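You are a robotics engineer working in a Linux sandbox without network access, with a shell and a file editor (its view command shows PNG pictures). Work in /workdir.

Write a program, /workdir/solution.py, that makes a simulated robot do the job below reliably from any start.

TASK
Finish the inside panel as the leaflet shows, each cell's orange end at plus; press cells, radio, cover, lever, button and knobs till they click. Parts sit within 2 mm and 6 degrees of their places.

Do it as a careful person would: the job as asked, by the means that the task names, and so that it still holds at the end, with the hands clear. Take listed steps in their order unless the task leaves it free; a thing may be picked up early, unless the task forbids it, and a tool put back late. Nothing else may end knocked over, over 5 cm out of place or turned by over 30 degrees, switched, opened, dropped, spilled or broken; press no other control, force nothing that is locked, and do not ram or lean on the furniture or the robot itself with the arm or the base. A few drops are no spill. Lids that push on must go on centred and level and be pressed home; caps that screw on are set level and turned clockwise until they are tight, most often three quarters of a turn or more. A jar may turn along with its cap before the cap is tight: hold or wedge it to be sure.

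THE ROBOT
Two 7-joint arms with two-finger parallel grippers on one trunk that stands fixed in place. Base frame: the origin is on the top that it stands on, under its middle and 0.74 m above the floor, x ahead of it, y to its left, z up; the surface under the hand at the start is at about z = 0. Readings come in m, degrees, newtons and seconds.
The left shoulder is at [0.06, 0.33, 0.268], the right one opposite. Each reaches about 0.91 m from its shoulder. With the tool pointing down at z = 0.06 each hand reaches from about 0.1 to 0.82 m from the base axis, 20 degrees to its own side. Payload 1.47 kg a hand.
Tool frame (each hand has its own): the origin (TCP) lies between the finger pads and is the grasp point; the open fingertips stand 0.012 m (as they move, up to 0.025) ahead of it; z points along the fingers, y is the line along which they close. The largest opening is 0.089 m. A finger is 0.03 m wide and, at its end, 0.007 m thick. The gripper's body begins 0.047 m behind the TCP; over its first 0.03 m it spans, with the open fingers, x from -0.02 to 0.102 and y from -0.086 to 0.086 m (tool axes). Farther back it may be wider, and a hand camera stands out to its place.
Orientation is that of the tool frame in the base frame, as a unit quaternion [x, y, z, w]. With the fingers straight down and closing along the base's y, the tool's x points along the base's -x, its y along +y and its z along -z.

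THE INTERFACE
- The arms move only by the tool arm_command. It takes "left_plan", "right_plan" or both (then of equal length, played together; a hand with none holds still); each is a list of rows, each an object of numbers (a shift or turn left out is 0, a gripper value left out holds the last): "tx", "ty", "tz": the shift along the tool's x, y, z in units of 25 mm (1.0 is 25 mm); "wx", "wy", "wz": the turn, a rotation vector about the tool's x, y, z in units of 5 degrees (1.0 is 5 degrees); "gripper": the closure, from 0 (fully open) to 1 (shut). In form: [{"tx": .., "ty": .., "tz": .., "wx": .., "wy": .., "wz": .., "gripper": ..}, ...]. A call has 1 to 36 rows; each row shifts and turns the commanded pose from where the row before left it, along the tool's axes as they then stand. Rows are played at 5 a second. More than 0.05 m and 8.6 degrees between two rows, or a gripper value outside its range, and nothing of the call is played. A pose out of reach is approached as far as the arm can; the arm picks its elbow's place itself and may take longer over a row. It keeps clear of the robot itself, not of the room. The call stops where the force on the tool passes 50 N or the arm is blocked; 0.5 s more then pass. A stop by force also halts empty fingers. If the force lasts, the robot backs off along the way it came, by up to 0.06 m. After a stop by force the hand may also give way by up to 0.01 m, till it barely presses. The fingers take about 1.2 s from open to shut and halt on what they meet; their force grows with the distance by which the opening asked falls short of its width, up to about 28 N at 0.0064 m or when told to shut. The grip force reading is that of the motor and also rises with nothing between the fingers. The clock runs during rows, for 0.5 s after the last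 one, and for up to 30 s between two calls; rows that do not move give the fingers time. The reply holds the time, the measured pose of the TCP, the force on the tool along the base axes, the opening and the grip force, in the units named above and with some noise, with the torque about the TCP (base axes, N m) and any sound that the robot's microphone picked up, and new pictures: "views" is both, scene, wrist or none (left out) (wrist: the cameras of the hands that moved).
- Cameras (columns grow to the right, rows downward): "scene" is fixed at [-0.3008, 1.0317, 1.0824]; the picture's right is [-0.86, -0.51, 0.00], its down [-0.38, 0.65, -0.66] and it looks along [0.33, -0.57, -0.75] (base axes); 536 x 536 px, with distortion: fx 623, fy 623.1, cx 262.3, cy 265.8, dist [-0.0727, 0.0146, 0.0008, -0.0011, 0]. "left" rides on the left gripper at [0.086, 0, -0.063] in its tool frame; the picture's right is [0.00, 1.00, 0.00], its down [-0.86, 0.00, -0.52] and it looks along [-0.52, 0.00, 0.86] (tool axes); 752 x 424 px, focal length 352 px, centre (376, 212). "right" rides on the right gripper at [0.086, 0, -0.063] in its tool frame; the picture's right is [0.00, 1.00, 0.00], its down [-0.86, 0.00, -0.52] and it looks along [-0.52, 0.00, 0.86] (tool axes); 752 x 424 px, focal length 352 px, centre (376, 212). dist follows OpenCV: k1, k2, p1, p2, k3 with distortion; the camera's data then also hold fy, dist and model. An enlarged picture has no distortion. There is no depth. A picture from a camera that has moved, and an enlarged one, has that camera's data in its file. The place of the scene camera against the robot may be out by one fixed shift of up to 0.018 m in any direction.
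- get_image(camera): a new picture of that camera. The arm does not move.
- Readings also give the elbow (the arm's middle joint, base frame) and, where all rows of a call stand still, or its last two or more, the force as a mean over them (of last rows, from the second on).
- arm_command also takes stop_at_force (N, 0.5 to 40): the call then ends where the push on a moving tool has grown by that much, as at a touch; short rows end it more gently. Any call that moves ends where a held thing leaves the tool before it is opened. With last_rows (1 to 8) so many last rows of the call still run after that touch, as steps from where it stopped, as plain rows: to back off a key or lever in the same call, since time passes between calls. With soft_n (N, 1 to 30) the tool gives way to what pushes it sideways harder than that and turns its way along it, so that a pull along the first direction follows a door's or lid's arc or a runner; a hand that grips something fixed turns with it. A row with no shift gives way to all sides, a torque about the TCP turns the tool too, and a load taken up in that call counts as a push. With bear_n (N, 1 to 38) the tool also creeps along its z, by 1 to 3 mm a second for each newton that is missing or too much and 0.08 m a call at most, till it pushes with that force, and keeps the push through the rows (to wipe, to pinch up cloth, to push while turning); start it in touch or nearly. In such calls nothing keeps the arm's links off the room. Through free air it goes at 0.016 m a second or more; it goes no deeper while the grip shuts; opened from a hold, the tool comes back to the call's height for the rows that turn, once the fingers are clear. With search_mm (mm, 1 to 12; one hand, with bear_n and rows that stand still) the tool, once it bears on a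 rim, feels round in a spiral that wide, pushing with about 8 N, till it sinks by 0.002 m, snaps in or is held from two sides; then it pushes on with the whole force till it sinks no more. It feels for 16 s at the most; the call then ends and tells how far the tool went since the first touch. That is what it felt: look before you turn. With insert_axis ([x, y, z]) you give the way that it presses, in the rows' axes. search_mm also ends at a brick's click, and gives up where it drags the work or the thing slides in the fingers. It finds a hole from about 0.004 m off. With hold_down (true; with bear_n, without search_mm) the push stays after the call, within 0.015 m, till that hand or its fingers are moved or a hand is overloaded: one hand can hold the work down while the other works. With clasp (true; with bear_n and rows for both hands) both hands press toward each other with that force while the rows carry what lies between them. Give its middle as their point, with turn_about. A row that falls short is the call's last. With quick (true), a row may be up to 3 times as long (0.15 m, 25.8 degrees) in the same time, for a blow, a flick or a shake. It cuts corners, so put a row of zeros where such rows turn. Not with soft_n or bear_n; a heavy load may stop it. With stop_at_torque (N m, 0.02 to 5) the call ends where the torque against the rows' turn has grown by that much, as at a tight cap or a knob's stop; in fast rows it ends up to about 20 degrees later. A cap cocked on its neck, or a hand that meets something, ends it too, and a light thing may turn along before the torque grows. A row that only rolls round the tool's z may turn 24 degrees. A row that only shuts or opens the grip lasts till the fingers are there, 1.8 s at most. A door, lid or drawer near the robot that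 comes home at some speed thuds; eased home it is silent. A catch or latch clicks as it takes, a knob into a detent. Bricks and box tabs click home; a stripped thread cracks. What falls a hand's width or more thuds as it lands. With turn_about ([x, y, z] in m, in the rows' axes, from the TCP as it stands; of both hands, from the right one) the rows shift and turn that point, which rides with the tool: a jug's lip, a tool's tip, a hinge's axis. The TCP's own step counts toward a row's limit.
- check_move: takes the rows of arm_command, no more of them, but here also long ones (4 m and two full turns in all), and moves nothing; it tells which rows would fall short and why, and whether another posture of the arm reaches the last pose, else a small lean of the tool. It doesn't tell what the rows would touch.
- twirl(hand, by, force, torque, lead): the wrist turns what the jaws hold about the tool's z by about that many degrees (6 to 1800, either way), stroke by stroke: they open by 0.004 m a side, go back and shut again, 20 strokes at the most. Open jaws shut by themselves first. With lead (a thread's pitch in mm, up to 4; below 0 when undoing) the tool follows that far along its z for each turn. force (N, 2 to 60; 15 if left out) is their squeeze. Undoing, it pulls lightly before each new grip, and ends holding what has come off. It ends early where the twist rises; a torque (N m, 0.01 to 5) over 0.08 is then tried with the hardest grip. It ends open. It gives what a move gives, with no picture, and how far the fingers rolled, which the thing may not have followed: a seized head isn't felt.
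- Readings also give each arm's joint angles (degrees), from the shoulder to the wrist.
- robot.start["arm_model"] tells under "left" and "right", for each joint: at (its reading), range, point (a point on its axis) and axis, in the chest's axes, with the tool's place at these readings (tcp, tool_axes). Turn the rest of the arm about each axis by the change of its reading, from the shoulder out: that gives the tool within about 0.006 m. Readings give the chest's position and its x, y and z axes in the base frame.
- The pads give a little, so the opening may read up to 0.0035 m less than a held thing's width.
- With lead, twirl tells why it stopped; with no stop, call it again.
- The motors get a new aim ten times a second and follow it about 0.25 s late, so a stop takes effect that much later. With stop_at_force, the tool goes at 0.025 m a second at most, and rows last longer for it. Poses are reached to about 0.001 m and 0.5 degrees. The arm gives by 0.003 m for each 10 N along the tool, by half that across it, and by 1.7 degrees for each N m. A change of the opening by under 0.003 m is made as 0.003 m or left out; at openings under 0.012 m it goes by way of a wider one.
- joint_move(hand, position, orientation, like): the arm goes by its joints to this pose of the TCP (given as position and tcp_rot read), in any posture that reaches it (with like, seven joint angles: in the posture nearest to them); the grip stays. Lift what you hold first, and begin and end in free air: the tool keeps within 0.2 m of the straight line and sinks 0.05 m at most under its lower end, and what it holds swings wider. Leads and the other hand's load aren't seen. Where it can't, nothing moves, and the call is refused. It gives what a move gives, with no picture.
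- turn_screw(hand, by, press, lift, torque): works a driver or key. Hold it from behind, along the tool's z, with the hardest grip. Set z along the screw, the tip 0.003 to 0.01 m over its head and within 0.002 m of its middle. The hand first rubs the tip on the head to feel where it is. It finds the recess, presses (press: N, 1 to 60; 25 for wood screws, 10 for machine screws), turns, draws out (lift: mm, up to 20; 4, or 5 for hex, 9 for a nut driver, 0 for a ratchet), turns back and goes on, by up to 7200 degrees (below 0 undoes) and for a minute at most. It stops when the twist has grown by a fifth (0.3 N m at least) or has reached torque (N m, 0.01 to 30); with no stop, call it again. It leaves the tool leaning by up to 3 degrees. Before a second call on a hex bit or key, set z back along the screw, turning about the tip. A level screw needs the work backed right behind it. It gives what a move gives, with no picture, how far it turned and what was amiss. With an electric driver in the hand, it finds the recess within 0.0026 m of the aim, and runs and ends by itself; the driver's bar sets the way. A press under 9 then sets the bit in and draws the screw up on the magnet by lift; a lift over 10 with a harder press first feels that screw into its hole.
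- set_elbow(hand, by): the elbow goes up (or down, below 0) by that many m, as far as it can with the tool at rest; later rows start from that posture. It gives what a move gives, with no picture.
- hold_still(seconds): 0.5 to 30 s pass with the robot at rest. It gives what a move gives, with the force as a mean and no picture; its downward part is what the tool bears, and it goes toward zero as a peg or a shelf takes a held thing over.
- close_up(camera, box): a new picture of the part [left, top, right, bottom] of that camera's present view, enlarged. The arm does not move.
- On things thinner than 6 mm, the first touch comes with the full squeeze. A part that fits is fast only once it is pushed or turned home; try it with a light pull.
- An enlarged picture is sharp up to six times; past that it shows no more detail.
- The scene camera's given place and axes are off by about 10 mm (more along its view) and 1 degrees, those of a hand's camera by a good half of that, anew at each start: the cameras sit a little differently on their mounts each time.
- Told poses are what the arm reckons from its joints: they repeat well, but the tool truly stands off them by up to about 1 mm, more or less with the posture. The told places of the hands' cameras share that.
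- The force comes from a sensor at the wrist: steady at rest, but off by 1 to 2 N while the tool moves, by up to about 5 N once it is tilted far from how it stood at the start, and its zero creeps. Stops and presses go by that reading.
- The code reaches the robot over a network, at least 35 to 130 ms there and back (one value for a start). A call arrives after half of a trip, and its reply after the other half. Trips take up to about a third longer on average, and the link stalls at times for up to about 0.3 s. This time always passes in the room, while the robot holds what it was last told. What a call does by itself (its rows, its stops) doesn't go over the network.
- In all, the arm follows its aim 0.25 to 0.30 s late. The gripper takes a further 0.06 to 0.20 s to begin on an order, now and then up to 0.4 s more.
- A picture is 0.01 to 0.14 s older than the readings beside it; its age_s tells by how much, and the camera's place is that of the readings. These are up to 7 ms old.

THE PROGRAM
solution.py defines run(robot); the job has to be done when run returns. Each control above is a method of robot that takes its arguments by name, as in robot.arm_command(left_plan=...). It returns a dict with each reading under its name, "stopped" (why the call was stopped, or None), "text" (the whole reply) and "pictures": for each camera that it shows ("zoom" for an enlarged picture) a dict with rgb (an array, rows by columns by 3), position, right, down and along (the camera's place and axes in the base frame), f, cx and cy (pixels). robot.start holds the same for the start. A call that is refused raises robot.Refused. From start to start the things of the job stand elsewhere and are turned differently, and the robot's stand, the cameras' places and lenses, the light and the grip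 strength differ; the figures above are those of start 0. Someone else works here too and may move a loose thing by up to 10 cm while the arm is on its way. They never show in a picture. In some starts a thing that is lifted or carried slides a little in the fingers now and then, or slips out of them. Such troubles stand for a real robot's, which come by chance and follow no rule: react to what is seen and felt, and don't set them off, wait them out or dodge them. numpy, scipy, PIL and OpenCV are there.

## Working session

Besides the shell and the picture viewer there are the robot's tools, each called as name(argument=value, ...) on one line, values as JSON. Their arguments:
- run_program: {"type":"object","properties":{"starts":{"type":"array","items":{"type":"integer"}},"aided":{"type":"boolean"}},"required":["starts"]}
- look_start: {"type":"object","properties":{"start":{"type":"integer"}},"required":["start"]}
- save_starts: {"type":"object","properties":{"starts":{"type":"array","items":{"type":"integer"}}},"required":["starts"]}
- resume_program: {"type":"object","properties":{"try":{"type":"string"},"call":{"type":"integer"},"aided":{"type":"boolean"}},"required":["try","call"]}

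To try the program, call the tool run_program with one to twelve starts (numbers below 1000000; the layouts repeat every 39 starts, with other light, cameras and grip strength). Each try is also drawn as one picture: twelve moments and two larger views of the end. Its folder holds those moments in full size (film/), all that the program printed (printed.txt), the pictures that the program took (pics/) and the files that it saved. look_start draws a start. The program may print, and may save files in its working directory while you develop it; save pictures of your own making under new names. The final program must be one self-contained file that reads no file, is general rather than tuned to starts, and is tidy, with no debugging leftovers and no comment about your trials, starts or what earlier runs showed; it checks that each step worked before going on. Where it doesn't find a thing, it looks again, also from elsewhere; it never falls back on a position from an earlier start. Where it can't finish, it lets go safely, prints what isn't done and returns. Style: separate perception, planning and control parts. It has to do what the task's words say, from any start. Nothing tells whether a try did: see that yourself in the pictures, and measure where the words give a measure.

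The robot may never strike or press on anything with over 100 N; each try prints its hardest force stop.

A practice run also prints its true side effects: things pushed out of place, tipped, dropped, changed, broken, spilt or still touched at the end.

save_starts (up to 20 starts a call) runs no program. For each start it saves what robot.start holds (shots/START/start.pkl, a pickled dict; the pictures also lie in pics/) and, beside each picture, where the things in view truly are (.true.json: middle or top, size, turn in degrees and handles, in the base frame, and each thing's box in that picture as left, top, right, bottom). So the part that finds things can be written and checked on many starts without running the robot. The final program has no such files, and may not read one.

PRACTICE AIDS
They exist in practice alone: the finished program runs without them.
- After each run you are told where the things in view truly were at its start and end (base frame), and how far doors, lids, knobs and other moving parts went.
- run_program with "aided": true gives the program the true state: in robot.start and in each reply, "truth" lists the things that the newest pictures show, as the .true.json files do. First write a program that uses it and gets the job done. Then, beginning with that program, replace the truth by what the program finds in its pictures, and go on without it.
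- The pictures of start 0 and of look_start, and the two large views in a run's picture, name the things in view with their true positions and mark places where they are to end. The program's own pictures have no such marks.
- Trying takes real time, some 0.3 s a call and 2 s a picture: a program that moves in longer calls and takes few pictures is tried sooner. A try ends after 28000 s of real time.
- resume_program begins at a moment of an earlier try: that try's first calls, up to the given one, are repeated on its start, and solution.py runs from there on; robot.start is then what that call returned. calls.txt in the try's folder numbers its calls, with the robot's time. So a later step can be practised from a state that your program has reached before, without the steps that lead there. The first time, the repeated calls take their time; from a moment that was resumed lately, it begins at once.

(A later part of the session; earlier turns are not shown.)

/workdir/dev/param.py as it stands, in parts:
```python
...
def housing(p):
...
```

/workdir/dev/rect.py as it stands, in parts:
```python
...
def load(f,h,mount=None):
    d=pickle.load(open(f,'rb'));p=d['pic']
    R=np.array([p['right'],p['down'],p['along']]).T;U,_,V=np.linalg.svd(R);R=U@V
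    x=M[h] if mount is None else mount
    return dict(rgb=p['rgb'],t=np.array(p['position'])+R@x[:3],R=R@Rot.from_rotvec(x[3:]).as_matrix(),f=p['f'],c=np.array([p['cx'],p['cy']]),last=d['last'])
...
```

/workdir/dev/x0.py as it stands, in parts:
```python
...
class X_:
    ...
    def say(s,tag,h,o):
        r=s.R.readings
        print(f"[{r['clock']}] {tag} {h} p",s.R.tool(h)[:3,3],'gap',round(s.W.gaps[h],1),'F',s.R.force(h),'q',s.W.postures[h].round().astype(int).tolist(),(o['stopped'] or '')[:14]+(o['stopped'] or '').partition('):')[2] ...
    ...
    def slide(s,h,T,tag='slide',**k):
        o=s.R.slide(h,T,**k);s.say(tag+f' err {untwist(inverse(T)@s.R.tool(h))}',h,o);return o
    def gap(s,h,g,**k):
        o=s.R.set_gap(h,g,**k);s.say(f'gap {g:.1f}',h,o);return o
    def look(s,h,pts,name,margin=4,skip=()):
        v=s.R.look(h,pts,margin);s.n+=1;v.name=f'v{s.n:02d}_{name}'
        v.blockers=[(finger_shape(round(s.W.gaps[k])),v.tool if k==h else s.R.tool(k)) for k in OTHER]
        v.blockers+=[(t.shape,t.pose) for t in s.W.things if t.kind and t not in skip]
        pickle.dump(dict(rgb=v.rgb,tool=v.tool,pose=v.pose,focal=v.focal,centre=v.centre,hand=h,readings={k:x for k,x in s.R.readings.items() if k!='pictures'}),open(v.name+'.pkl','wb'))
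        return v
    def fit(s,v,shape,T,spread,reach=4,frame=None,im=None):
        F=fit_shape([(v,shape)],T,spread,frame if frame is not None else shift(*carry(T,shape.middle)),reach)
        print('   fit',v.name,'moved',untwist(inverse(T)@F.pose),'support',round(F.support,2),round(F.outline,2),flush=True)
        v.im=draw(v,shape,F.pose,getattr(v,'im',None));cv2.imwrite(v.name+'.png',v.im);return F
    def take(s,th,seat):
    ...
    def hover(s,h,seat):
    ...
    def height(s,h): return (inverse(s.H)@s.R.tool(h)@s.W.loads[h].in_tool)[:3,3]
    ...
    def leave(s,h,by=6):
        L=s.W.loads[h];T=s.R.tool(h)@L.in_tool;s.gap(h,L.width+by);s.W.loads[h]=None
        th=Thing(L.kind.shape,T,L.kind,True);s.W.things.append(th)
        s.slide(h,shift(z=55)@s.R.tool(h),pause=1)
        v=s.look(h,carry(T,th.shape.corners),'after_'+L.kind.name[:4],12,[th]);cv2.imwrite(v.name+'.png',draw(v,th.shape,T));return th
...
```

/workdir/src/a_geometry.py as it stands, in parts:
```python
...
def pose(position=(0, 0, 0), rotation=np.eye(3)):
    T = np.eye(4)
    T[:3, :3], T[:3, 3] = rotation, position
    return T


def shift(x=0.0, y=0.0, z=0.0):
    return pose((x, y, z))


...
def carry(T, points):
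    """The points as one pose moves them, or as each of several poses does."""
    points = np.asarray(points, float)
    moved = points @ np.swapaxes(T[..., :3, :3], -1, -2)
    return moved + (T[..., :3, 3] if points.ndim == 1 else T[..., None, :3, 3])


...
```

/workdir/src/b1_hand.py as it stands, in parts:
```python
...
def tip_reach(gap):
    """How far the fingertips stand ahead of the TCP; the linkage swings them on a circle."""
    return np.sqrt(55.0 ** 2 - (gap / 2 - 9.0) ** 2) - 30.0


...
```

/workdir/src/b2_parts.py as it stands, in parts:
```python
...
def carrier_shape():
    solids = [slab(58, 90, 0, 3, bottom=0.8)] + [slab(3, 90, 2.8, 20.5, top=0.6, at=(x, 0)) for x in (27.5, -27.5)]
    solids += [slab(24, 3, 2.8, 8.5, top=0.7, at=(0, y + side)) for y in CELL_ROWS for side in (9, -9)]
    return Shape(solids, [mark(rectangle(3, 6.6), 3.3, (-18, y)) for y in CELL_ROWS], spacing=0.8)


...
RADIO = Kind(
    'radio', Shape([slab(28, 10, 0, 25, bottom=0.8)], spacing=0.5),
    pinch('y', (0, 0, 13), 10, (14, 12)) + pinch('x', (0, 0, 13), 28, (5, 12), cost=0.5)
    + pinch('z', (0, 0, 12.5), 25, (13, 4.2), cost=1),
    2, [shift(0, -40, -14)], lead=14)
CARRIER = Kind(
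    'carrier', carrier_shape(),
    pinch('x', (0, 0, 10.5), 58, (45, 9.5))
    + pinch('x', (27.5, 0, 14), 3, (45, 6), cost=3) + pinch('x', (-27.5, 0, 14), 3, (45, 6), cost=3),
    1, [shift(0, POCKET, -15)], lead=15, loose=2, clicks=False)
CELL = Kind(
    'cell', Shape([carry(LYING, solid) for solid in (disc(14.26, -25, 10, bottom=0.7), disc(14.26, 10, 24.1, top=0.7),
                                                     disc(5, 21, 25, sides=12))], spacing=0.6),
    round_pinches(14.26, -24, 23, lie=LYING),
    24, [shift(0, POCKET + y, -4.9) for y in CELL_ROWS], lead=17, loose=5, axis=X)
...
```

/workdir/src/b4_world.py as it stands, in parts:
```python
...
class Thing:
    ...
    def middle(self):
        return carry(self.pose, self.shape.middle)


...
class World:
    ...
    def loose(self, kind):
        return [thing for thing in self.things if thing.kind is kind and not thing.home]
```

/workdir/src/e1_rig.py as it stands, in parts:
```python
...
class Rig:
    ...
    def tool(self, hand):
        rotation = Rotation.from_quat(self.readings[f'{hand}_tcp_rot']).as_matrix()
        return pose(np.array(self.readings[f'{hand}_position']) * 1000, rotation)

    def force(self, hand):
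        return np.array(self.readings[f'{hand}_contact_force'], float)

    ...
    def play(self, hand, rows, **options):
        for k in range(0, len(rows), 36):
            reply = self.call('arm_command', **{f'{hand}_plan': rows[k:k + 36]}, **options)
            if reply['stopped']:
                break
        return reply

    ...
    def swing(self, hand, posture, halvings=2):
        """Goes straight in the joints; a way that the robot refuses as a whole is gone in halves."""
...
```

```bash
cd /workdir; cat dev/x0.py dev/x1.py dev/x2.py dev/truth.py dev/lib.py dev/t_plan.py dev/build.sh; cat runs/013_start0/printed.txt; tail -20 runs/013_start0/calls.txt; ls runs runs/013_start0
```

```text
import pickle,time
np.set_printoptions(precision=2,suppress=True,linewidth=200)
MOUNT0={'left':CAMERA@twist(np.array([-.16,.8,8.3,.12,-.05,-.41])),'right':CAMERA@twist(np.array([-1.9,1.15,-6.1,-.32,.08,.19]))}
def draw(view,shape,T,im=None,col=(0,255,0),gamma=.6):
    if im is None: im=(255*(view.rgb/255.)**gamma).astype(np.uint8)[:,:,::-1].copy()
    i,rim=shape.seen_from(carry(inverse(T),view.eye));P=carry(T,shape.points[i]);P=P[~view.blocked(P)]
    for u in view.project(P):
        u=np.round(u).astype(int)
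        if 0<=u[0]<im.shape[1] and 0<=u[1]<im.shape[0]: im[u[1],u[0]]=col
    return im
class X_:
    def __init__(s,robot,truth):
        s.W=World(robot.start if 'arm_model' in robot.start else pickle.load(open('/workdir/shots/0/start.pkl','rb')));s.R=Rig(robot,s.W);s.P=Planner(s.W);s.n=0
        s.W.things+=truth_things(truth);s.W.housing=next(t for t in s.W.things if t.shape is HOUSING);s.R.mounts=dict(MOUNT0)
    def say(s,tag,h,o):
        r=s.R.readings
        print(f"[{r['clock']}] {tag} {h} p",s.R.tool(h)[:3,3],'gap',round(s.W.gaps[h],1),'F',s.R.force(h),'q',s.W.postures[h].round().astype(int).tolist(),(o['stopped'] or '')[:14]+(o['stopped'] or '').partition('):')[2][:50],{k:v for k,v in o.items() if not k.startswith(('left','right','chest','stopped')) and k not in('pictures','text','stopped','clock','truth')},flush=True)
    def goto(s,h,q):
        way=s.P.space(h).route(s.W.postures[h],q)
        if way is None: raise Setback('no route')
        for w in way:
            o=s.R.swing(h,w);s.say(f'swing like {w.round().astype(int).tolist()}',h,o)
    def stand(s,st):
        o=OTHER[st.hand]
        if st.rest is not None and np.abs(s.W.postures[o]-st.rest).max()>25: s.goto(o,st.rest)
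        s.goto(st.hand,st.before)
    def slide(s,h,T,tag='slide',**k):
        o=s.R.slide(h,T,**k);s.say(tag+f' err {untwist(inverse(T)@s.R.tool(h))}',h,o);return o
    def gap(s,h,g,**k):
        o=s.R.set_gap(h,g,**k);s.say(f'gap {g:.1f}',h,o);return o
    def look(s,h,pts,name,margin=4,skip=()):
        v=s.R.look(h,pts,margin);s.n+=1;v.name=f'v{s.n:02d}_{name}'
        v.blockers=[(finger_shape(round(s.W.gaps[k])),v.tool if k==h else s.R.tool(k)) for k in OTHER]
        v.blockers+=[(t.shape,t.pose) for t in s.W.things if t.kind and t not in skip]
        pickle.dump(dict(rgb=v.rgb,tool=v.tool,pose=v.pose,focal=v.focal,centre=v.centre,hand=h,readings={k:x for k,x in s.R.readings.items() if k!='pictures'}),open(v.name+'.pkl','wb'))
        return v
    def fit(s,v,shape,T,spread,reach=4,frame=None,im=None):
        F=fit_shape([(v,shape)],T,spread,frame if frame is not None else shift(*carry(T,shape.middle)),reach)
        print('   fit',v.name,'moved',untwist(inverse(T)@F.pose),'support',round(F.support,2),round(F.outline,2),flush=True)
        v.im=draw(v,shape,F.pose,getattr(v,'im',None));cv2.imwrite(v.name+'.png',v.im);return F
    def take(s,th,seat):
        st=s.P.plan_take(th,seat);h=st.hand;print('TAKE',th.kind.name,h,'cost',round(st.cost,1),'w',st.grip.width,untwist(st.grip.tool))
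        s.stand(st);s.gap(h,st.opened)
        v=s.look(h,carry(th.pose,th.shape.corners),'pre_'+th.kind.name[:4],8,[th])
        th.pose=s.fit(v,th.shape,th.pose,[3,3,.3 if th.kind is not LEVER else 2,.5,.5,3],6).pose
        T=th.pose@st.grip.tool
        s.slide(h,T@shift(z=-12));s.slide(h,T,stop_at_force=8,step=4);s.gap(h,0)
        s.W.things.remove(th);s.W.loads[h]=Load(th.kind,inverse(s.R.tool(h))@th.pose,st.grip.width)
        s.slide(h,shift(z=LIFT)@s.R.tool(h),'lift',pause=1);s.inhand(h);return h
    def inhand(s,h,by=None):
        L=s.W.loads[h];T=s.R.tool(h)@L.in_tool
        v=s.look(by or h,carry(T,L.kind.shape.corners),'in_'+L.kind.name[:4],6)
        tool=s.R.tool(h) if by else v.tool
        F=s.fit(v,L.kind.shape,tool@L.in_tool,[1.5,1.5,1.5,1,3,2] if by else [1,.5,1,.5,3,2],3,frame=tool@shift(z=20))
        if not by: L.in_tool=inverse(v.tool)@F.pose
        return F.pose
    def exchange(s,h,seat):
        g,t=s.P.plan_exchange(h,seat);o=t.hand;L=s.W.loads[h];print('EXCHANGE',untwist(g.part),'taker',t.grip.width,untwist(t.grip.tool))
        s.stand(g);s.gap(o,t.opened);s.stand(t);s.R.play(o,[{}])
        part=s.inhand(h,o);T=part@t.grip.tool
        s.slide(o,T@shift(z=-25));s.slide(o,T,stop_at_force=8,step=4);s.gap(o,0);print('giver F',s.R.force(h))
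        s.W.loads[o]=Load(L.kind,inverse(s.R.tool(o))@part,t.grip.width);s.W.loads[h]=None
        s.gap(h,g.opened);s.slide(h,s.R.tool(h)@shift(z=-APPROACH));s.inhand(o);return o
    def hover(s,h,seat):
        st=s.P.plan_put(h,seat);L=s.W.loads[h];k=L.kind;s.stand(st)
        rel=inverse(s.W.housing.pose)@st.part;H=s.W.housing.pose
        for up in(k.lead+14,):
            s.slide(h,shift(z=up)@H@rel@inverse(L.in_tool),pause=2)
            v=s.look(h,np.r_[carry(s.R.tool(h)@L.in_tool,k.shape.corners),carry(H@rel,k.shape.corners),carry(H,block((-35,35),(rel[1,3],),(0,)))],'hover_'+k.name[:4],6)
            F=s.fit(v,k.shape,v.tool@L.in_tool,[1,.5,1,.5,3,2],2,frame=v.tool@shift(z=20));L.in_tool=inverse(v.tool)@F.pose
            v.blockers.append((k.shape,F.pose))
            H=s.fit(v,HOUSING,H,[2,2,.7,.1,.1,.4],3,frame=H@shift(y=rel[1,3])).pose
        s.part=H@rel;T=shift(z=k.lead+3)@s.part@inverse(L.in_tool);s.slide(h,T,pause=1,step=10);s.slide(h,T,pause=1)
        s.H=H
    def height(s,h): return (inverse(s.H)@s.R.tool(h)@s.W.loads[h].in_tool)[:3,3]
    def push(s,h,forces,depth=45):
        for f in forces:
            o=s.slide(h,shift(z=-depth if f==forces[0] else -15)@s.R.tool(h),f'push {f}',step=2,stop_at_force=f)
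            print('     part at',s.height(h) if s.W.loads[h] else None,'tip z',s.R.tool(h)[2,3]-tip_reach(s.W.gaps[h])-s.H[2,3])
    def leave(s,h,by=6):
        L=s.W.loads[h];T=s.R.tool(h)@L.in_tool;s.gap(h,L.width+by);s.W.loads[h]=None
        th=Thing(L.kind.shape,T,L.kind,True);s.W.things.append(th)
        s.slide(h,shift(z=55)@s.R.tool(h),pause=1)
        v=s.look(h,carry(T,th.shape.corners),'after_'+L.kind.name[:4],12,[th]);cv2.imwrite(v.name+'.png',draw(v,th.shape,T));return th
    def save(s): pickle.dump(dict(things=[(t.kind.name,t.pose,t.home) for t in s.W.things if t.kind]),open('state.pkl','wb'))
def run(robot):
    import json
    x=X_(robot,json.load(open('/workdir/shots/0/pics/000_scene.true.json'))['things']);W=x.W
    def do(k,forces,seat=0,which=0):
        S=W.housing.pose@k.seats[seat];h=x.take(W.loose(k)[which],S)
        while not x.P.plan_put(h,S): h=x.exchange(h,S)
        x.hover(h,S);x.push(h,forces);return h
    h=do(RADIO,[4,10,20,30,40]);x.leave(h)
    h=do(CARRIER,[4,10,20]);x.leave(h)
def run(robot):
    import json
    x=X_(robot,json.load(open('/workdir/shots/0/pics/000_scene.true.json'))['things']);W=x.W
    W.things.remove(W.loose(RADIO)[0]);W.loads['right']=Load(RADIO,inverse(twist(np.array([0,0,40.85,180,0,0.]))),10)
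    s=x.P.plan_put('right',W.housing.pose@RADIO.seats[0]);h='right';A=W.arms[h]
    def tryq(q,tag):
        t=time.time()
        try: x.say(tag+str(q.round().tolist()),h,x.R.swing(h,q));return True
        except Setback as e: print(tag,q.round(),A.tool(q)[:3,3],e,round(time.time()-t,1))
    q0=W.postures[h].copy();print(q0,x.P.space(h).clearance(np.linspace(q0,s.before,10)))
    for f in(.9,.75,.5,.25,.1,0):
        if tryq(q0+f*(s.before-q0),f'f{f}'):break
    tryq(s.before,'rest of way')
    x.slide(h,shift(-40,0,40)@x.R.tool(h))
    tryq(s.before,'again')
    tryq(q0,'back')
    tryq(s.before,'again')
TRUTH_KINDS={'radio module':RADIO,'cell carrier':CARRIER,'alkaline cell':CELL,'cell cover':COVER,'return spring cassette':CASSETTE,'lever spindle':SPINDLE,'paddle lever':LEVER,'lever button':BUTTON,'privacy turn knob':RED_KNOB,'thumb turn knob':BLACK_KNOB}
def truth_things(items):
    """rough Things from truth records (dev only)"""
    out=[]
    for t in items:
        if 'centre' not in t: continue
        c=np.array(t['centre'])*1000;R=turn(Z,t['yaw']+90);n=t['name'];tilt=t.get('tilt',0)
        if n=='inside panel housing':
            T=shift(c[0],c[1],HOUSING_TOP)@R;out+=[Thing(HOUSING,T),Thing(FIXTURE,T)]
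        elif n=='inside panel leaflet': out.append(Thing(EASEL,shift(c[0],c[1],0)@R))
        elif n=='lever parts board': out.append(Thing(PARTS_BOARD,shift(c[0],c[1],0)@R))
        elif n=='cell board': out.append(Thing(CELL_BOARD,shift(c[0],c[1],0)@R))
        elif n in TRUTH_KINDS:
            k=TRUTH_KINDS[n]
            if k is RADIO: R=R@turn(X,-tilt)
            elif k is not CELL: R=R@turn(X,tilt)
            T=shift(*c)@R@shift(*-k.shape.middle)
            low=carry(T,k.shape.corners)[:,2].min()
            foot=t['foot_top_z'][0]*1000
            if tilt and k is not CELL: T=shift(z=(5 if 3<foot<8 and k is not LEVER else 0)-low)@T
            out.append(Thing(k.shape,T,k))
    return out
def saved_truth(n):
    import json
    T={}
    for f in sorted(glob.glob(f'/workdir/shots/{n}/pics/*.true.json')):
        for t in json.load(open(f))['things']: T[t['name'],tuple(np.round(t.get('centre',[0])[:2],2))]=t
    return list(T.values())
import pickle,glob,sys,os,time
for _f in sorted(glob.glob('/workdir/src/*.py')): exec(compile(open(_f).read(),_f,'exec'))
np.set_printoptions(precision=2,suppress=True,linewidth=170)
def loadp(f): return pickle.load(open(f,'rb'))
def draw(view,shape,T,im=None,col=(0,255,0),sc=1,gamma=.7):
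    if im is None:
        im=(255*(view.rgb/255.)**gamma).astype(np.uint8)[:,:,::-1].copy()
        if sc!=1: im=cv2.resize(im,None,fx=sc,fy=sc,interpolation=cv2.INTER_CUBIC)
    i,rim=shape.seen_from(carry(inverse(T),view.eye));P=carry(T,shape.points[i]);P=P[~view.blocked(P)]
    for u in (view.project(P)+.5)*sc-.5:
        u=np.round(u).astype(int)
        if 0<=u[0]<im.shape[1] and 0<=u[1]<im.shape[0]: im[u[1],u[0]]=col
    return im
def tile(ims,cols,out='/workdir/dev/m1.png'):
    H=max(i.shape[0] for i in ims);W=max(i.shape[1] for i in ims);rows=-(-len(ims)//cols)
    M=np.zeros((rows*H,cols*W,3),np.uint8)
    for k,im in enumerate(ims): M[k//cols*H:k//cols*H+im.shape[0],k%cols*W:k%cols*W+im.shape[1]]=im
    cv2.imwrite(out,M)
def label(im,t): cv2.putText(im,str(t),(3,14),0,.45,(0,255,255),1);return im
exec(open('/workdir/dev/lib.py').read());exec(open('/workdir/dev/truth.py').read())
for n in map(int,sys.argv[1:]):
    st=loadp(f'shots/{n}/start.pkl');W=World(st);W.things+=truth_things(saved_truth(n))
    W.housing=next(t for t in W.things if t.shape is HOUSING)
    for h in OTHER: W.postures[h]=np.array(st[h+'_joint angles']);W.gaps[h]=88
    P=Planner(W);line=f'{n} H{W.housing.pose[:2,3].round().tolist()}'
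    for k in STEPS:
        for seat in k.seats:
            S=W.housing.pose@seat
            if not W.loose(k): W.things.append(Thing(k.shape,S,k,True));line+=f' | {k.name[:4]} unseen';continue
            th=W.loose(k)[0];t=time.time();b=P.plan_take(th,S)
            line+=f' | {k.name[:4]} '+(f'{b.hand[0].upper()} c{b.cost:.0f} t{tilt_of(-b.tool[:3,2]):.0f} w{b.grip.width:.0f}' if b else f'NONE {th.middle.round()}')+f' {time.time()-t:.0f}s'
            th.pose=S;th.home=True
    print(line,flush=True)
#!/bin/bash
# usage: build.sh [extra dev files]  -> solution.py
cd /workdir
python3 - "$@" <<'PY'
import glob,sys
parts=[open(f).read().rstrip('\n') for f in sorted(glob.glob('src/*.py'))+sys.argv[1:]]
open('solution.py','w').write('\n\n\n'.join(parts)+'\n')
PY
python3 -m py_compile solution.py && wc -l solution.py
TAKE radio left cost 16.2 w 28 [ -0.   -22.77  -3.   -69.28 -69.28 -69.28]
[8.9] swing like [-20, -8, 2, 110, 0, 78, -66] right p [ 475.1 -465.4  324.4] gap 88.8 F [-0.8  0.2 -0.1] q [-18, -8, 1, 110, 0, 78, -65]   {}
[11.9] swing like [-85, -20, 0, 120, 0, 80, 0] right p [  93.  -704.3  331.1] gap 88.8 F [-0.4  0.4  0.1] q [-82, -20, -3, 120, -1, 80, 1]   {}
[18.9] swing like [-1, -13, 0, 156, 0, 36, -170] left p [388.6 339.1  87.4] gap 88.8 F [0.  0.2 0.5] q [0, -12, -2, 156, -1, 36, -170]   {}
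[20.5] gap 42.0 left p [388.6 339.1  87.5] gap 42.0 F [-0.1  0.2  0.6] q [0, -12, -2, 156, -1, 36, -170]   {}
   fit v01_pre_radi moved [-0.43  0.2  -0.03 -0.49 -0.12  0.11] support 0.78 0.75
[22.5] slide err [ 0.16 -0.23 -0.   -0.11  0.49  0.1 ] left p [387.9 338.3  39.6] gap 42.0 F [-0.4  0.   0.5] q [0, -3, -2, 158, 0, 25, -170]   {}
[24.0] slide err [ 0.29  0.72 -0.2   0.2  -0.28  0.1 ] left p [387.7 339.2  27.8] gap 42.0 F [-0.1 -0.1  0.3] q [0, -1, -2, 159, 0, 21, -171]   {}
[25.4] gap 0.0 left p [387.6 339.3  27.7] gap 28.0 F [-0.3  0.1  0.5] q [0, -1, -2, 159, 0, 21, -171]   {}
[26.9] lift err [ 0.05 -0.3  -0.3   0.    0.    0.  ] left p [387.6 339.   83. ] gap 28.0 F [ 0.2  0.3 -0.1] q [0, -12, -2, 158, 0, 34, -170]   {}
   fit v02_in_radi moved [ 0.74  0.38 -0.07  1.3   0.1  -0.05] support 0.92 0.93
EXCHANGE [321.45 132.91 171.95 -11.74 -46.11 149.51] taker 10 [ -0.     0.    42.85 180.     0.     0.  ]
[34.4] swing like [1, -11, 0, 147, 50, 78, -140] left p [329.9 151.4 183.7] gap 28.0 F [-0.1  0.2 -0.2] q [5, -11, -4, 147, 50, 78, -140]   {}
[36.2] gap 18.0 right p [  92.5 -704.4  331. ] gap 18.0 F [-0.3  0.1  0.5] q [-82, -20, -3, 120, -1, 80, 1]   {}
[39.0] swing like [-11, -20, -1, 133, 3, 49, -50] right p [ 492.5 -415.7  283.2] gap 18.0 F [-0.2  0.4  0.1] q [-12, -20, 0, 133, 3, 49, -51]   {}
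[41.2] swing like [60, -20, 0, 147, 7, 19, -101] right p [295.   80.4 256.2] gap 18.0 F [-0.1 -0.2  0.9] q [60, -20, 0, 147, 6, 19, -102]   {}
   fit v03_in_radi moved [ 0.38 -0.01 -0.39 -0.6  -0.04  0.09] support 0.92 0.92
[43.6] slide err [-0.01 -0.06 -0.17 -0.1  -0.11  0.23] right p [304.2  98.4 227.3] gap 18.0 F [0.1 0.3 0.9] q [61, -12, 0, 146, 8, 12, -102]   {}
[45.6] slide err [-0.31 -0.15  0.53 -0.16  0.27 -0.14] right p [311.  111.4 206.2] gap 18.0 F [-0.2  0.4  0.8] q [62, -7, -1, 145, 11, 8, -105]   {}
[46.9] gap 0.0 right p [311.1 111.5 206.3] gap 10.0 F [0.5 0.9 1.1] q [62, -7, -1, 145, 11, 8, -105]   {}
giver F [-0.4  0.  -0.4]
[48.1] gap 36.0 left p [330.  151.6 183.3] gap 36.0 F [ 0.   0.3 -0.3] q [5, -11, -4, 147, 50, 78, -140]   {}
[49.6] slide err [-0.11  0.51  0.03  0.18 -0.06 -0.01] left p [348.9 196.4 218.4] gap 36.0 F [-0.2  0.3  0.2] q [1, -11, -8, 140, 43, 86, -139]   {}
   fit v04_in_radi moved [-0.21 -0.09 -0.16 -0.12 -1.    0.03] support 0.91 0.91
[54.1] swing like [-85, -20, 0, 120, 0, 80, 0] left p [ 91.9 704.3 331.7] gap 36.0 F [-0.2  0.   0.1] q [-82, -20, -2, 120, -1, 80, 1]   {}
[58.5] swing like [72, 17, 0, 115, 1, 48, 71] right p [220.7 159.9 112.3] gap 10.0 F [-0.5  0.   0.2] q [72, 17, -1, 116, 1, 48, 71]   {}
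[60.0] slide err [ 0.02 -0.1   0.49  0.16  0.05 -0.23] right p [220.6 160.1  90.7] gap 10.0 F [-0.3  0.2  0.3] q [72, 19, 0, 116, 1, 45, 70]   {}
   fit v05_hover_radi moved [ 0.28 -0.03  0.14  0.12 -0.22  0.21] support 0.87 0.86
   fit v05_hover_radi moved [ 0.07 -0.67  0.72 -0.08  0.08  0.13] support 0.78 0.86
[61.8] slide err [ 0.03 -0.01 -0.29  0.01 -0.11  0.15] right p [220.7 159.5  81.1] gap 10.0 F [-0.1  0.   0.3] q [72, 20, 0, 117, 2, 44, 70]   {}
[62.9] slide err [ 0.33  0.48  0.01 -0.11 -0.11 -0.08] right p [221.  159.   80.8] gap 10.0 F [0.  0.5 0.2] q [72, 20, 0, 116, 1, 44, 70]   {}
[65.3] push 4 err [ -1.23  -0.21 -31.48  -0.     0.11   0.  ] right p [220.4 159.4  67.3] gap 10.0 F [0.7 2.2 0.6] q [72, 22, 0, 117, 1, 42, 70] STOP stopped in row 9 (right hand): the force on the tool changed by as much as was asked; the commanded pose now lies on the row's line, as far along as the tool got {'stopped in row 9 (right hand)': "the force on the tool changed by as much as was asked; the commanded pose now lies on the row's line, as far along as the tool got"}
     part at [ -0.27 -40.17 -10.51] tip z 7.027746693926545 
[67.5] push 10 err [-0.08 -1.14 -9.91 -0.    0.11  0.  ] right p [220.5 160.6  62.2] gap 10.0 F [-0.5 -0.2  0.2] q [72, 22, 0, 117, 1, 41, 71] STOP stopped in row 7 (right hand): the force on the tool changed by as much as was asked; the commanded pose now lies on the row's line, as far along as the tool got {'heard': 'snap', 'stopped in row 7 (right hand)': "the force on the tool changed by as much as was asked; the commanded pose now lies on the row's line, as far along as the tool got"}
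     part at [ -0.08 -38.96 -15.61] tip z 1.9277466939265437 
[69.5] push 20 err [ -0.14   1.09 -15.09   0.    -0.11  -0.  ] right p [220.6 159.6  62.3] gap 10.0 F [-0.8  0.4  0.8] q [72, 22, 0, 117, 1, 41, 71] STOP stopped in row 7 (right hand): the force on the tool changed by as much as was asked; the commanded pose now lies on the row's line, as far along as the tool got {'stopped in row 7 (right hand)': "the force on the tool changed by as much as was asked; the commanded pose now lies on the row's line, as far along as the tool got"}
     part at [ -0.06 -39.96 -15.51] tip z 2.0277466939265523 
[72.0] push 30 err [ -0.37  -0.21 -15.     0.    -0.    -0.  ] right p [220.5 159.9  62.3] gap 10.0 F [-1.3  0.6  0. ] q [71, 22, 0, 117, 1, 41, 71] STOP stopped in row 8 (right hand): the force on the tool changed by as much as was asked; the commanded pose now lies on the row's line, as far along as the tool got {'stopped in row 8 (right hand)': "the force on the tool changed by as much as was asked; the commanded pose now lies on the row's line, as far along as the tool got"}
     part at [ -0.16 -39.66 -15.51] tip z 2.0277466939265523 
[74.3] push 40 err [ -0.36  -0.71 -14.7   -0.     0.46   0.  ] right p [220.4 160.7  62. ] gap 10.0 F [ -5.9 -12.9  29.3] q [72, 22, 0, 117, 1, 41, 71]   {}
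     part at [  0.08 -38.86 -15.81] tip z 1.727746693926548 'clock: 74.3\nleft_position: [0.0927, 0.704, 0.3315]\nleft_tcp_rot: [0.738, 0.675, -0.001, 0.0]\nleft_contact_force: [-0.2, -0.1, 0.1]\nleft_wrist_torque: [0.02, -0.02, -0.01]\nleft_finger_gap: 0.036\nleft_grip_force: 0.0\nleft_joint angles: [-82.1, -20.0, -2.4, 120.0, -0.9, 80.1, 0.7]\nleft_elbow: [0.0511, 0.2801, 0.5611]\nright_position: [0.2204, 0.1607, 0.062]\nright_tcp_rot: [1.0, 0.001, -0.005, 0.003]\nr'
[76.5] gap 16.0 right p [220.5 160.   62. ] gap 16.0 F [-0.2 -0.2  0.2] q [72, 22, 0, 117, 1, 41, 71]   {}
[77.9] slide err [-0.35  0.54 15.21 -0.23 -0.46  0.  ] right p [220.  159.4 101.8] gap 16.0 F [0.1 0.4 0.1] q [71, 18, 1, 116, 1, 47, 71]   {}
TAKE carrier right cost 6.7 w 58 [  -0.     -0.     35.73 -127.28 -127.28   -0.  ]
[82.5] swing like [51, 10, 0, 128, 0, 42, -54] right p [352.3  29.7  97.1] gap 16.0 F [-0.3  0.4  0. ] q [52, 10, -2, 128, 1, 42, -55]   {}
[84.2] gap 72.0 right p [352.4  29.9  96.6] gap 72.4 F [0.  0.6 0.3] q [52, 10, -2, 128, 1, 42, -55]   {}
   fit v07_pre_carr moved [-0.48  0.03 -0.47  0.24  0.08  0.38] support 0.7 0.78
[86.4] slide err [-0.17  0.12  0.11 -0.22 -0.42  0.11] right p [351.8  29.6  47.9] gap 72.4 F [0.  0.3 0. ] q [52, 16, -1, 130, 0, 34, -54]   {}
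[87.7] slide err [-0.12 -0.25  0.41  0.04  0.11 -0.46] right p [351.4  29.6  35.6] gap 72.4 F [-0.1  0.4  0. ] q [52, 18, -1, 130, 1, 32, -56]   {}
[89.7] gap 0.0 right p [351.4  29.5  35.8] gap 58.0 F [-0.2  0.4 -0.2] q [52, 18, -1, 130, 1, 32, -56]   {}
[91.2] lift err [ 0.44 -0.08  0.1  -0.   -0.   -0.  ] right p [351.2  29.9  90.7] gap 58.0 F [-0.6  0.3  0.1] q [51, 10, 0, 129, 0, 40, -55]   {}
   fit v08_in_carr moved [-0.26 -0.34 -0.46 -0.    0.02  0.15] support 0.71 0.81
[93.8] swing like [58, 8, 0, 129, 0, 41, -44] right p [313.5  63.4 110.1] gap 58.0 F [-0.2  0.1 -0.1] q [55, 8, 2, 129, -1, 41, -44]   {}
[95.1] swing like [69, 6, 0, 131, 0, 42, -21] right p [219.9  90.  105.5] gap 58.0 F [-0.2  0.3 -0.3] q [62, 6, 7, 131, -1, 42, -20]   {}
[96.5] slide err [-0.32  0.02  0.48 -0.27  0.16 -0.02] right p [220.   89.8  84.2] gap 58.0 F [ 0.1  0.5 -0.3] q [67, 9, 2, 132, -1, 38, -20]   {}
   fit v09_hover_carr moved [ 0.01  0.   -0.01 -0.03 -0.11  0.02] support 0.7 0.79
   fit v09_hover_carr moved [-0.24  0.11  0.76  0.01  0.01  0.16] support 0.8 0.78
[98.9] slide err [ 0.19  0.3  -1.18  0.02 -0.13  0.12] right p [220.4  90.4  75.6] gap 58.0 F [-0.2  0.4  0.1] q [67, 10, 2, 132, -1, 38, -21]   {}
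[100.0] slide err [-0.11 -0.    0.32  0.02 -0.13  0.12] right p [220.1  90.1  74.1] gap 58.0 F [-0.4  0.3 -0.2] q [67, 10, 2, 132, -1, 37, -21]   {}
[102.7] push 4 err [  0.4  -0.1 -27.4   0.    0.    0. ] right p [220.   90.5  56.5] gap 58.0 F [0.1 0.4 0.6] q [67, 13, 2, 133, -1, 34, -20] STOP stopped in row 11 (right hand): the force on the tool changed by as much as was asked; the commanded pose now lies on the row's line, as far along as the tool got {'stopped in row 11 (right hand)': "the force on the tool changed by as much as was asked; the commanded pose now lies on the row's line, as far along as the tool got"}
     part at [  -0.11 -109.79  -14.92] tip z -0.1909166767589241 
[104.1] push 10 err [ -0.2  -0.2 -15.    0.    0.    0. ] right p [219.8  90.3  56.5] gap 58.0 F [-0.4 -0.3  1.5] q [67, 13, 3, 133, -1, 34, -20] STOP stopped in row 4 (right hand): the force on the tool changed by as much as was asked; the commanded pose now lies on the row's line, as far along as the tool got {'stopped in row 4 (right hand)': "the force on the tool changed by as much as was asked; the commanded pose now lies on the row's line, as far along as the tool got"}
     part at [  -0.31 -109.99  -14.92] tip z -0.1909166767589241 
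[105.9] push 20 err [  0.4   0.1 -15.1   0.    0.    0. ] right p [219.9  90.7  56.6] gap 58.0 F [-0.1  0.6 -0.1] q [66, 13, 3, 133, -1, 34, -20] STOP stopped in row 6 (right hand): the force on the tool changed by as much as was asked; the commanded pose now lies on the row's line, as far along as the tool got {'stopped in row 6 (right hand)': "the force on the tool changed by as much as was asked; the commanded pose now lies on the row's line, as far along as the tool got"}
     part at [  -0.21 -109.59  -14.82] tip z -0.09091667675892978 'clock: 105.9\nleft_position: [0.0928, 0.704, 0.3314]\nleft_tcp_rot: [0.738, 0.675, -0.001, 0.0]\nleft_contact_force: [-0.1, -0.1, 0.2]\nleft_wrist_torque: [0.02, 0.0, -0.01]\nleft_finger_gap: 0.036\nleft_grip_force: 0.1\nleft_joint angles: [-82.1, -20.0, -2.4, 120.0, -0.9, 80.1, 0.7]\nleft_elbow: [0.0511, 0.2801, 0.5611]\nright_position: [0.2199, 0.0907, 0.0566]\nright_tcp_rot: [0.705, 0.709, 0.0, 0.0]\nrigh'
[106.9] gap 64.0 right p [219.8  90.7  56.4] gap 64.0 F [0.  0.3 0.1] q [66, 13, 3, 133, -1, 34, -20]   {}
[108.4] slide err [-0.6 -0.  -0.2  0.   0.   0. ] right p [219.8  90.1 111.6] gap 64.0 F [-0.3 -0.2 -0.1] q [66, 6, 4, 131, -1, 43, -21]   {}
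37 82.5 s joint_move
38 84.2 s arm_command
39 84.3 s close_up
40 86.4 s arm_command
41 87.7 s arm_command
42 89.7 s arm_command
43 91.2 s arm_command
44 91.3 s close_up
45 93.8 s joint_move
46 95.1 s joint_move
47 96.5 s arm_command
48 96.7 s close_up
49 98.9 s arm_command
50 100.0 s arm_command
51 102.7 s arm_command
52 104.1 s arm_command
53 105.9 s arm_command
54 106.9 s arm_command
55 108.4 s arm_command
56 108.5 s close_up
runs:
002_start1
004_start0
005_start0
006_start0
007_start0
008_start0
009_start0
010_start0
011_start0
012_start0
013_start0

runs/013_start0:
calls.txt
film
film.png
pics
printed.txt
solution.py
v01_pre_radi.pkl
v01_pre_radi.png
v02_in_radi.pkl
v02_in_radi.png
v03_in_radi.pkl
v03_in_radi.png
v04_in_radi.pkl
v04_in_radi.png
v05_hover_radi.pkl
v05_hover_radi.png
v06_after_radi.pkl
v06_after_radi.png
v07_pre_carr.pkl
v07_pre_carr.png
v08_in_carr.pkl
v08_in_carr.png
v09_hover_carr.pkl
v09_hover_carr.png
v10_after_carr.pkl
v10_after_carr.png
```

View /workdir/dev/leaf_all.png

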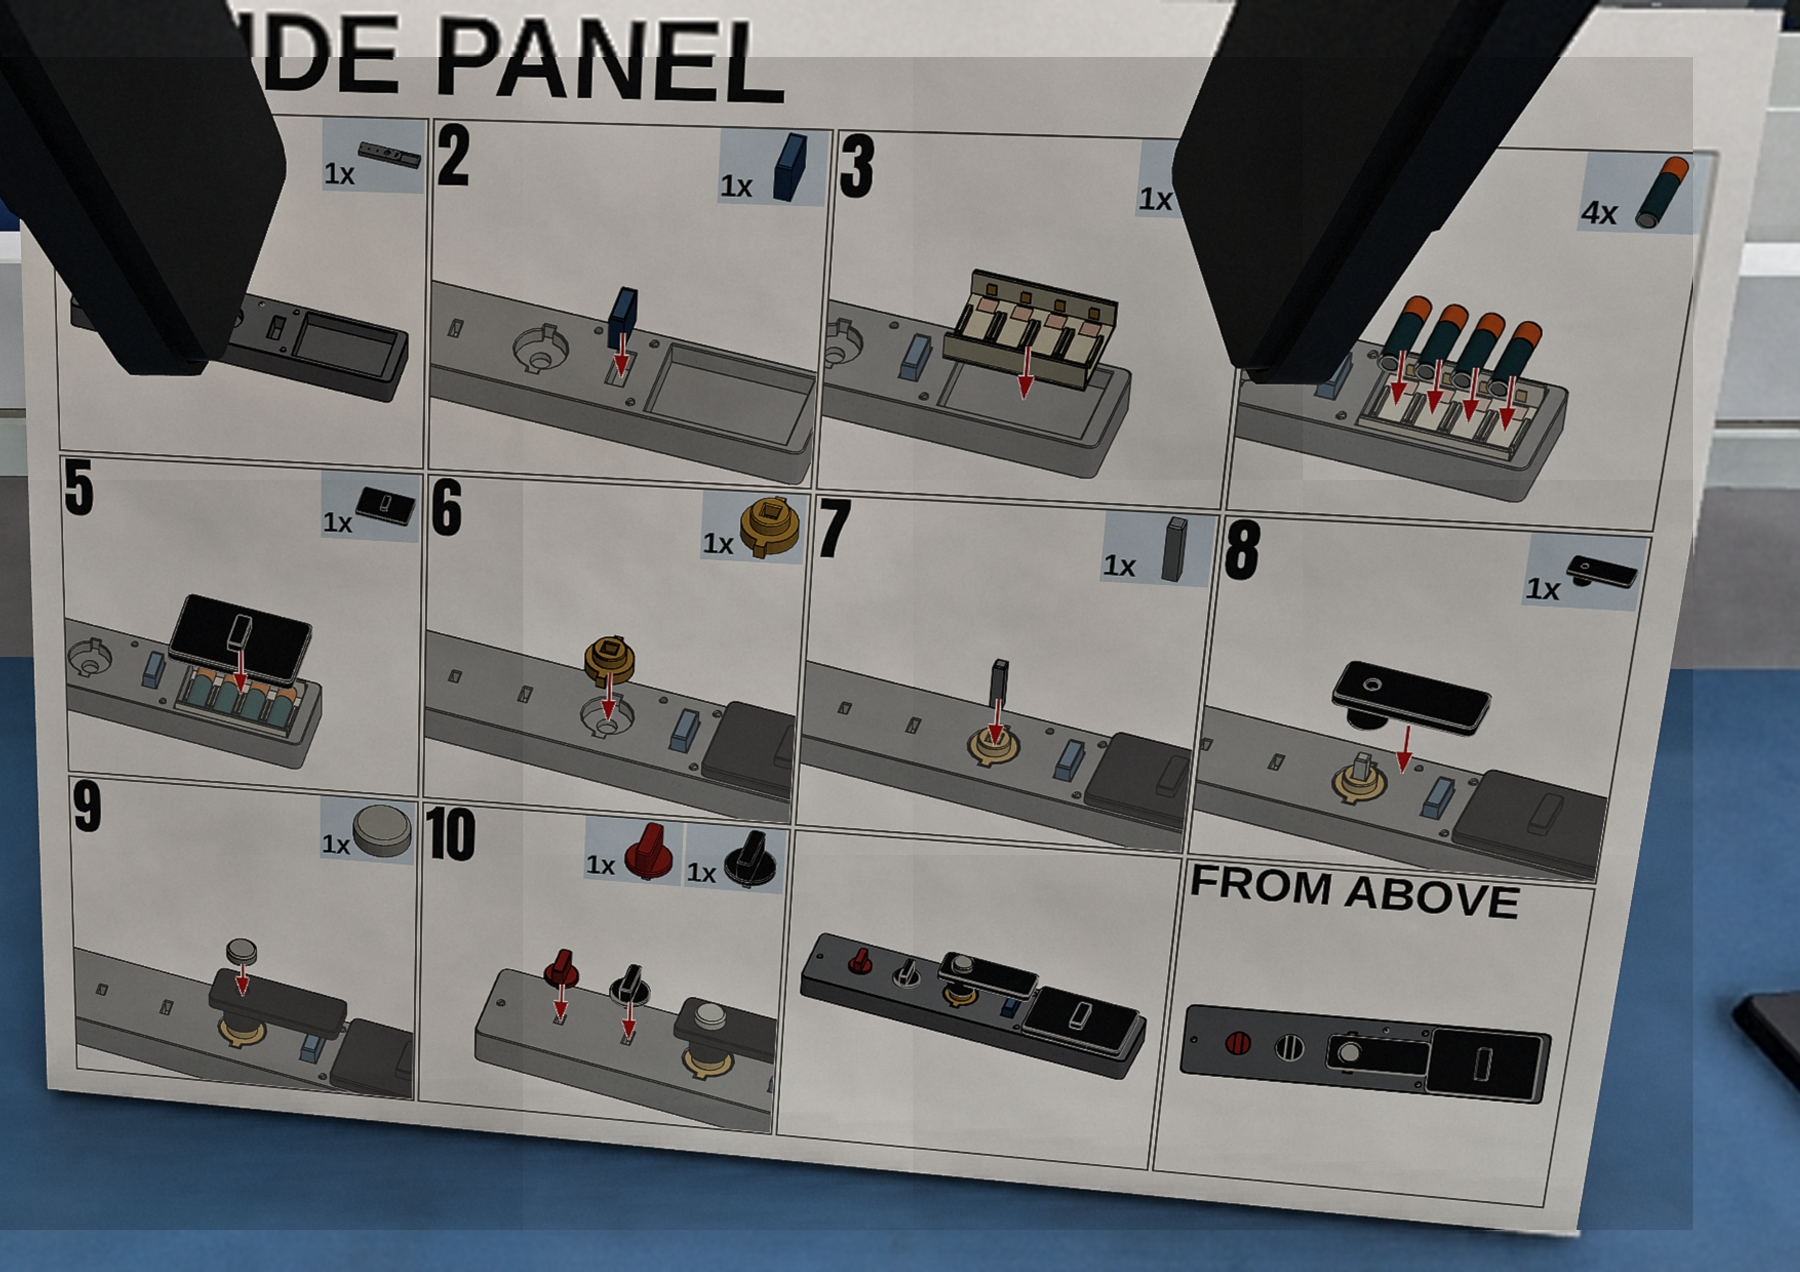

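View /workdir/runs/013_start0/v10_after_carr.png

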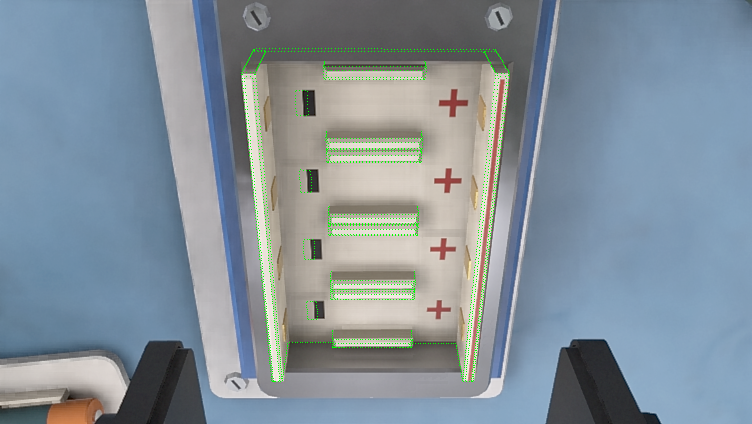

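View /workdir/runs/013_start0/film.png

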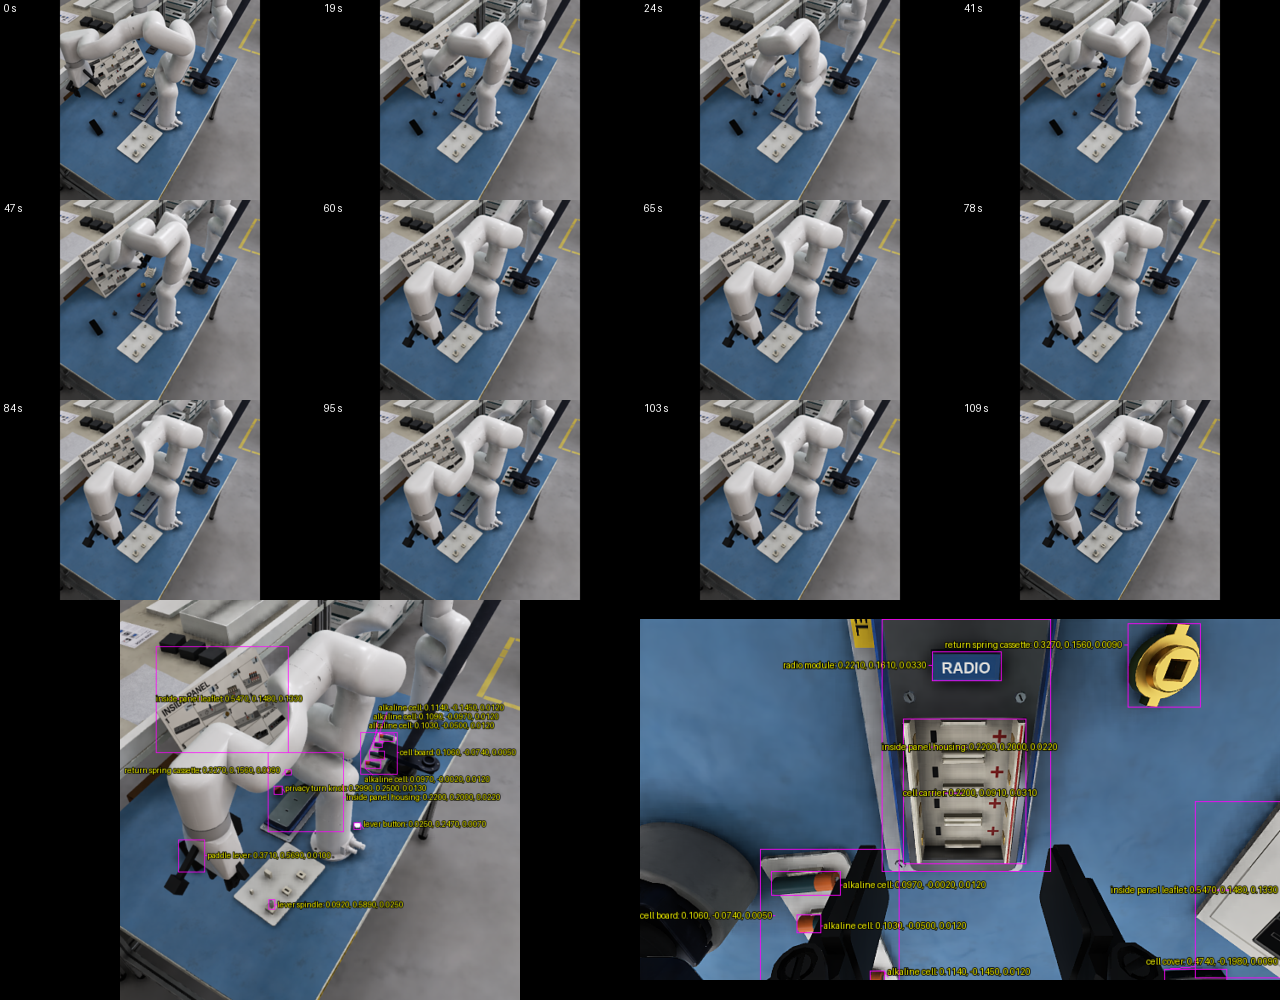

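```bash
cd /workdir; python3 - <<'E'
import re
s=open('dev/x0.py').read()
old=s[s.index("    def say(s,tag,h,o):"):s.index("    def goto")]
new='''    def say(s,tag,h,o):
        r=s.R.readings
        print(f"[{r['clock']}] {tag} {h[0]} p",s.R.tool(h)[:3,3],'gap',round(s.W.gaps[h],1),'F',s.R.force(h),(o['stopped'] or '')[:14]+(o['stopped'] or '').partition('):')[2][:25],{k:str(v)[:200] for k,v in o.items() if not k.startswith(('left','right','chest','stopped')) and k not in('pictures','text','stopped','clock','truth')} or '',flush=True)
    def probe(s,h,most=30,step=1.0,n=30):
        for k in range(n):
            o=s.R.play(h,[dict(tz=step/25),{},{}])
            print('   probe',s.height(h) if s.W.loads[h] else '','tip',round(s.R.tool(h)[2,3]-tip_reach(s.W.gaps[h])-s.H[2,3],2),'gap',round(s.W.gaps[h],1),'F',s.R.force(h),o.get('heard',''),o['stopped'] or '',flush=True)
            if s.R.force(h)[2]>most or o['stopped']: break
        s.R.play(h,[dict(tz=-.3*s.R.force(h)[2]/25),{},{}]);print('   eased',s.R.force(h),s.height(h) if s.W.loads[h] else '')
    def home(s,k,seat=0,th=None):
        th=th or s.W.loose(k)[0];th.pose=s.W.housing.pose@k.seats[seat];th.home=True
'''
s=s.replace(old,new).replace("            o=s.R.swing(h,w);s.say(f'swing like {w.round().astype(int).tolist()}',h,o)","            o=s.R.swing(h,w)\n            if o['stopped']: s.say('swing',h,o)")
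open('dev/x0.py','w').write(s)
s=open('src/b2_parts.py').read()
s=s.replace("3.3, (-18, y))","3.3, (-16.5, y))")
open('src/b2_parts.py','w').write(s)
E
cat > dev/x1.py <<'E'
def run(robot):
    import json
    x=X_(robot,json.load(open('/workdir/shots/0/pics/000_scene.true.json'))['things']);W=x.W
    x.home(RADIO);x.home(CARRIER)
    cells=sorted(W.loose(CELL),key=lambda t:t.middle[1])
    S=W.housing.pose@CELL.seats[1];h=x.take(cells[0],S)
    x.hover(h,S);x.slide(h,shift(z=-7)@x.R.tool(h),stop_at_force=5,step=2);x.probe(h,30)
    x.leave(h,4)
    S=W.housing.pose@CELL.seats[2];h=x.take(cells[1],S)
    x.hover(h,S);x.slide(h,shift(z=-7)@x.R.tool(h),stop_at_force=5,step=2);x.probe(h,3,n=5)
    th=x.leave(h,4);x.gap(h,0)
    T=x.R.tool(h);T[:3,3]=x.part[:3,3]+[0,0,tip_reach(0)+16];x.slide(h,T,step=10)
    x.probe(h,30);x.slide(h,shift(z=60)@x.R.tool(h));x.gap(h,60)
    v=x.look(h,carry(x.H@CARRIER.seats[0],CARRIER.shape.corners),'cells',8,[th]);x.fit(v,CELL.shape,x.part,[1,1,3,.01,1,1])
E
dev/build.sh dev/x0.py dev/x1.py
```

```text
1345 solution.py
```

resume_program(try="013_start0", call=56)

```text
start 0: the program crashed; ended at 109 s after 0 calls; force stops 0; side effects: none; picture: runs/014_start0/film.png
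truly, at the start (base frame, m): cell carrier middle [0.352, 0.03, 0.011], turned -75.0 degrees; return spring cassette middle [0.327, 0.156, 0.009], turned 177.0 degrees; lever spindle middle [0.092, 0.589, 0.025], turned -96.0 degrees; radio module middle [0.373, 0.336, 0.005], turned 11.0 degrees; alkaline cell middle [0.097, -0.002, 0.012], turned -83.0 degrees; alkaline cell middle [0.103, -0.05, 0.012], turned 97.0 degrees; alkaline cell middle [0.109, -0.097, 0.012], turned 97.0 degrees; alkaline cell middle [0.114, -0.145, 0.012], turned -83.0 degrees; cell cover middle [0.474, -0.198, 0.009], turned 94.0 degrees; paddle lever middle [0.371, 0.569, 0.01], turned 160.0 degrees; lever button middle [0.025, 0.247, 0.007], turned 122.0 degrees; thumb turn knob middle [0.341, 0.437, 0.013], turned -135.0 degrees; privacy turn knob middle [0.299, 0.25, 0.013], turned 165.0 degrees; inside panel leaflet middle [0.547, 0.148, 0.133], turned -95.0 degrees; inside panel housing middle [0.22, 0.2, 0.022], turned -90.0 degrees; lever parts board middle [0.118, 0.511, 0.013], turned -96.0 degrees
truly, at the end (base frame, m): cell carrier middle [0.22, 0.091, 0.031], turned -90.0 degrees; return spring cassette middle [0.327, 0.156, 0.009], turned 177.0 degrees; lever spindle middle [0.092, 0.589, 0.025], turned -96.0 degrees; radio module middle [0.221, 0.161, 0.033], turned -90.0 degrees; alkaline cell middle [0.097, -0.002, 0.012], turned -83.0 degrees; alkaline cell middle [0.103, -0.05, 0.012], turned 97.0 degrees; alkaline cell middle [0.109, -0.097, 0.012], turned 97.0 degrees; alkaline cell middle [0.114, -0.145, 0.012], turned -83.0 degrees; cell cover middle [0.474, -0.198, 0.009], turned 94.0 degrees; paddle lever middle [0.371, 0.569, 0.01], turned 160.0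 degrees; lever button middle [0.025, 0.247, 0.007], turned 122.0 degrees; thumb turn knob middle [0.341, 0.437, 0.013], turned -135.0 degrees; privacy turn knob middle [0.299, 0.25, 0.013], turned 165.0 degrees; inside panel housing middle [0.22, 0.2, 0.022], turned -90.0 degrees; cell board middle [0.106, -0.074, 0.005], turned -83.0 degrees; inside panel leaflet middle [0.547, 0.148, 0.133], turned -95.0 degrees
Traceback (most recent call last):
  File "solution.py", line 1334, in run
    x=X_(robot,json.load(open('/workdir/shots/0/pics/000_scene.true.json'))['things']);W=x.W
  File "solution.py", line 1249, in __init__
    s.W.things+=truth_things(truth);s.W.housing=next(t for t in s.W.things if t.shape is HOUSING);s.R.mounts=dict(MOUNT0)
                ^^^^^^^^^^^^
NameError: name 'truth_things' is not defined
```

```bash
cd /workdir; dev/build.sh dev/truth.py dev/x0.py dev/x1.py
```

```text
1375 solution.py
```

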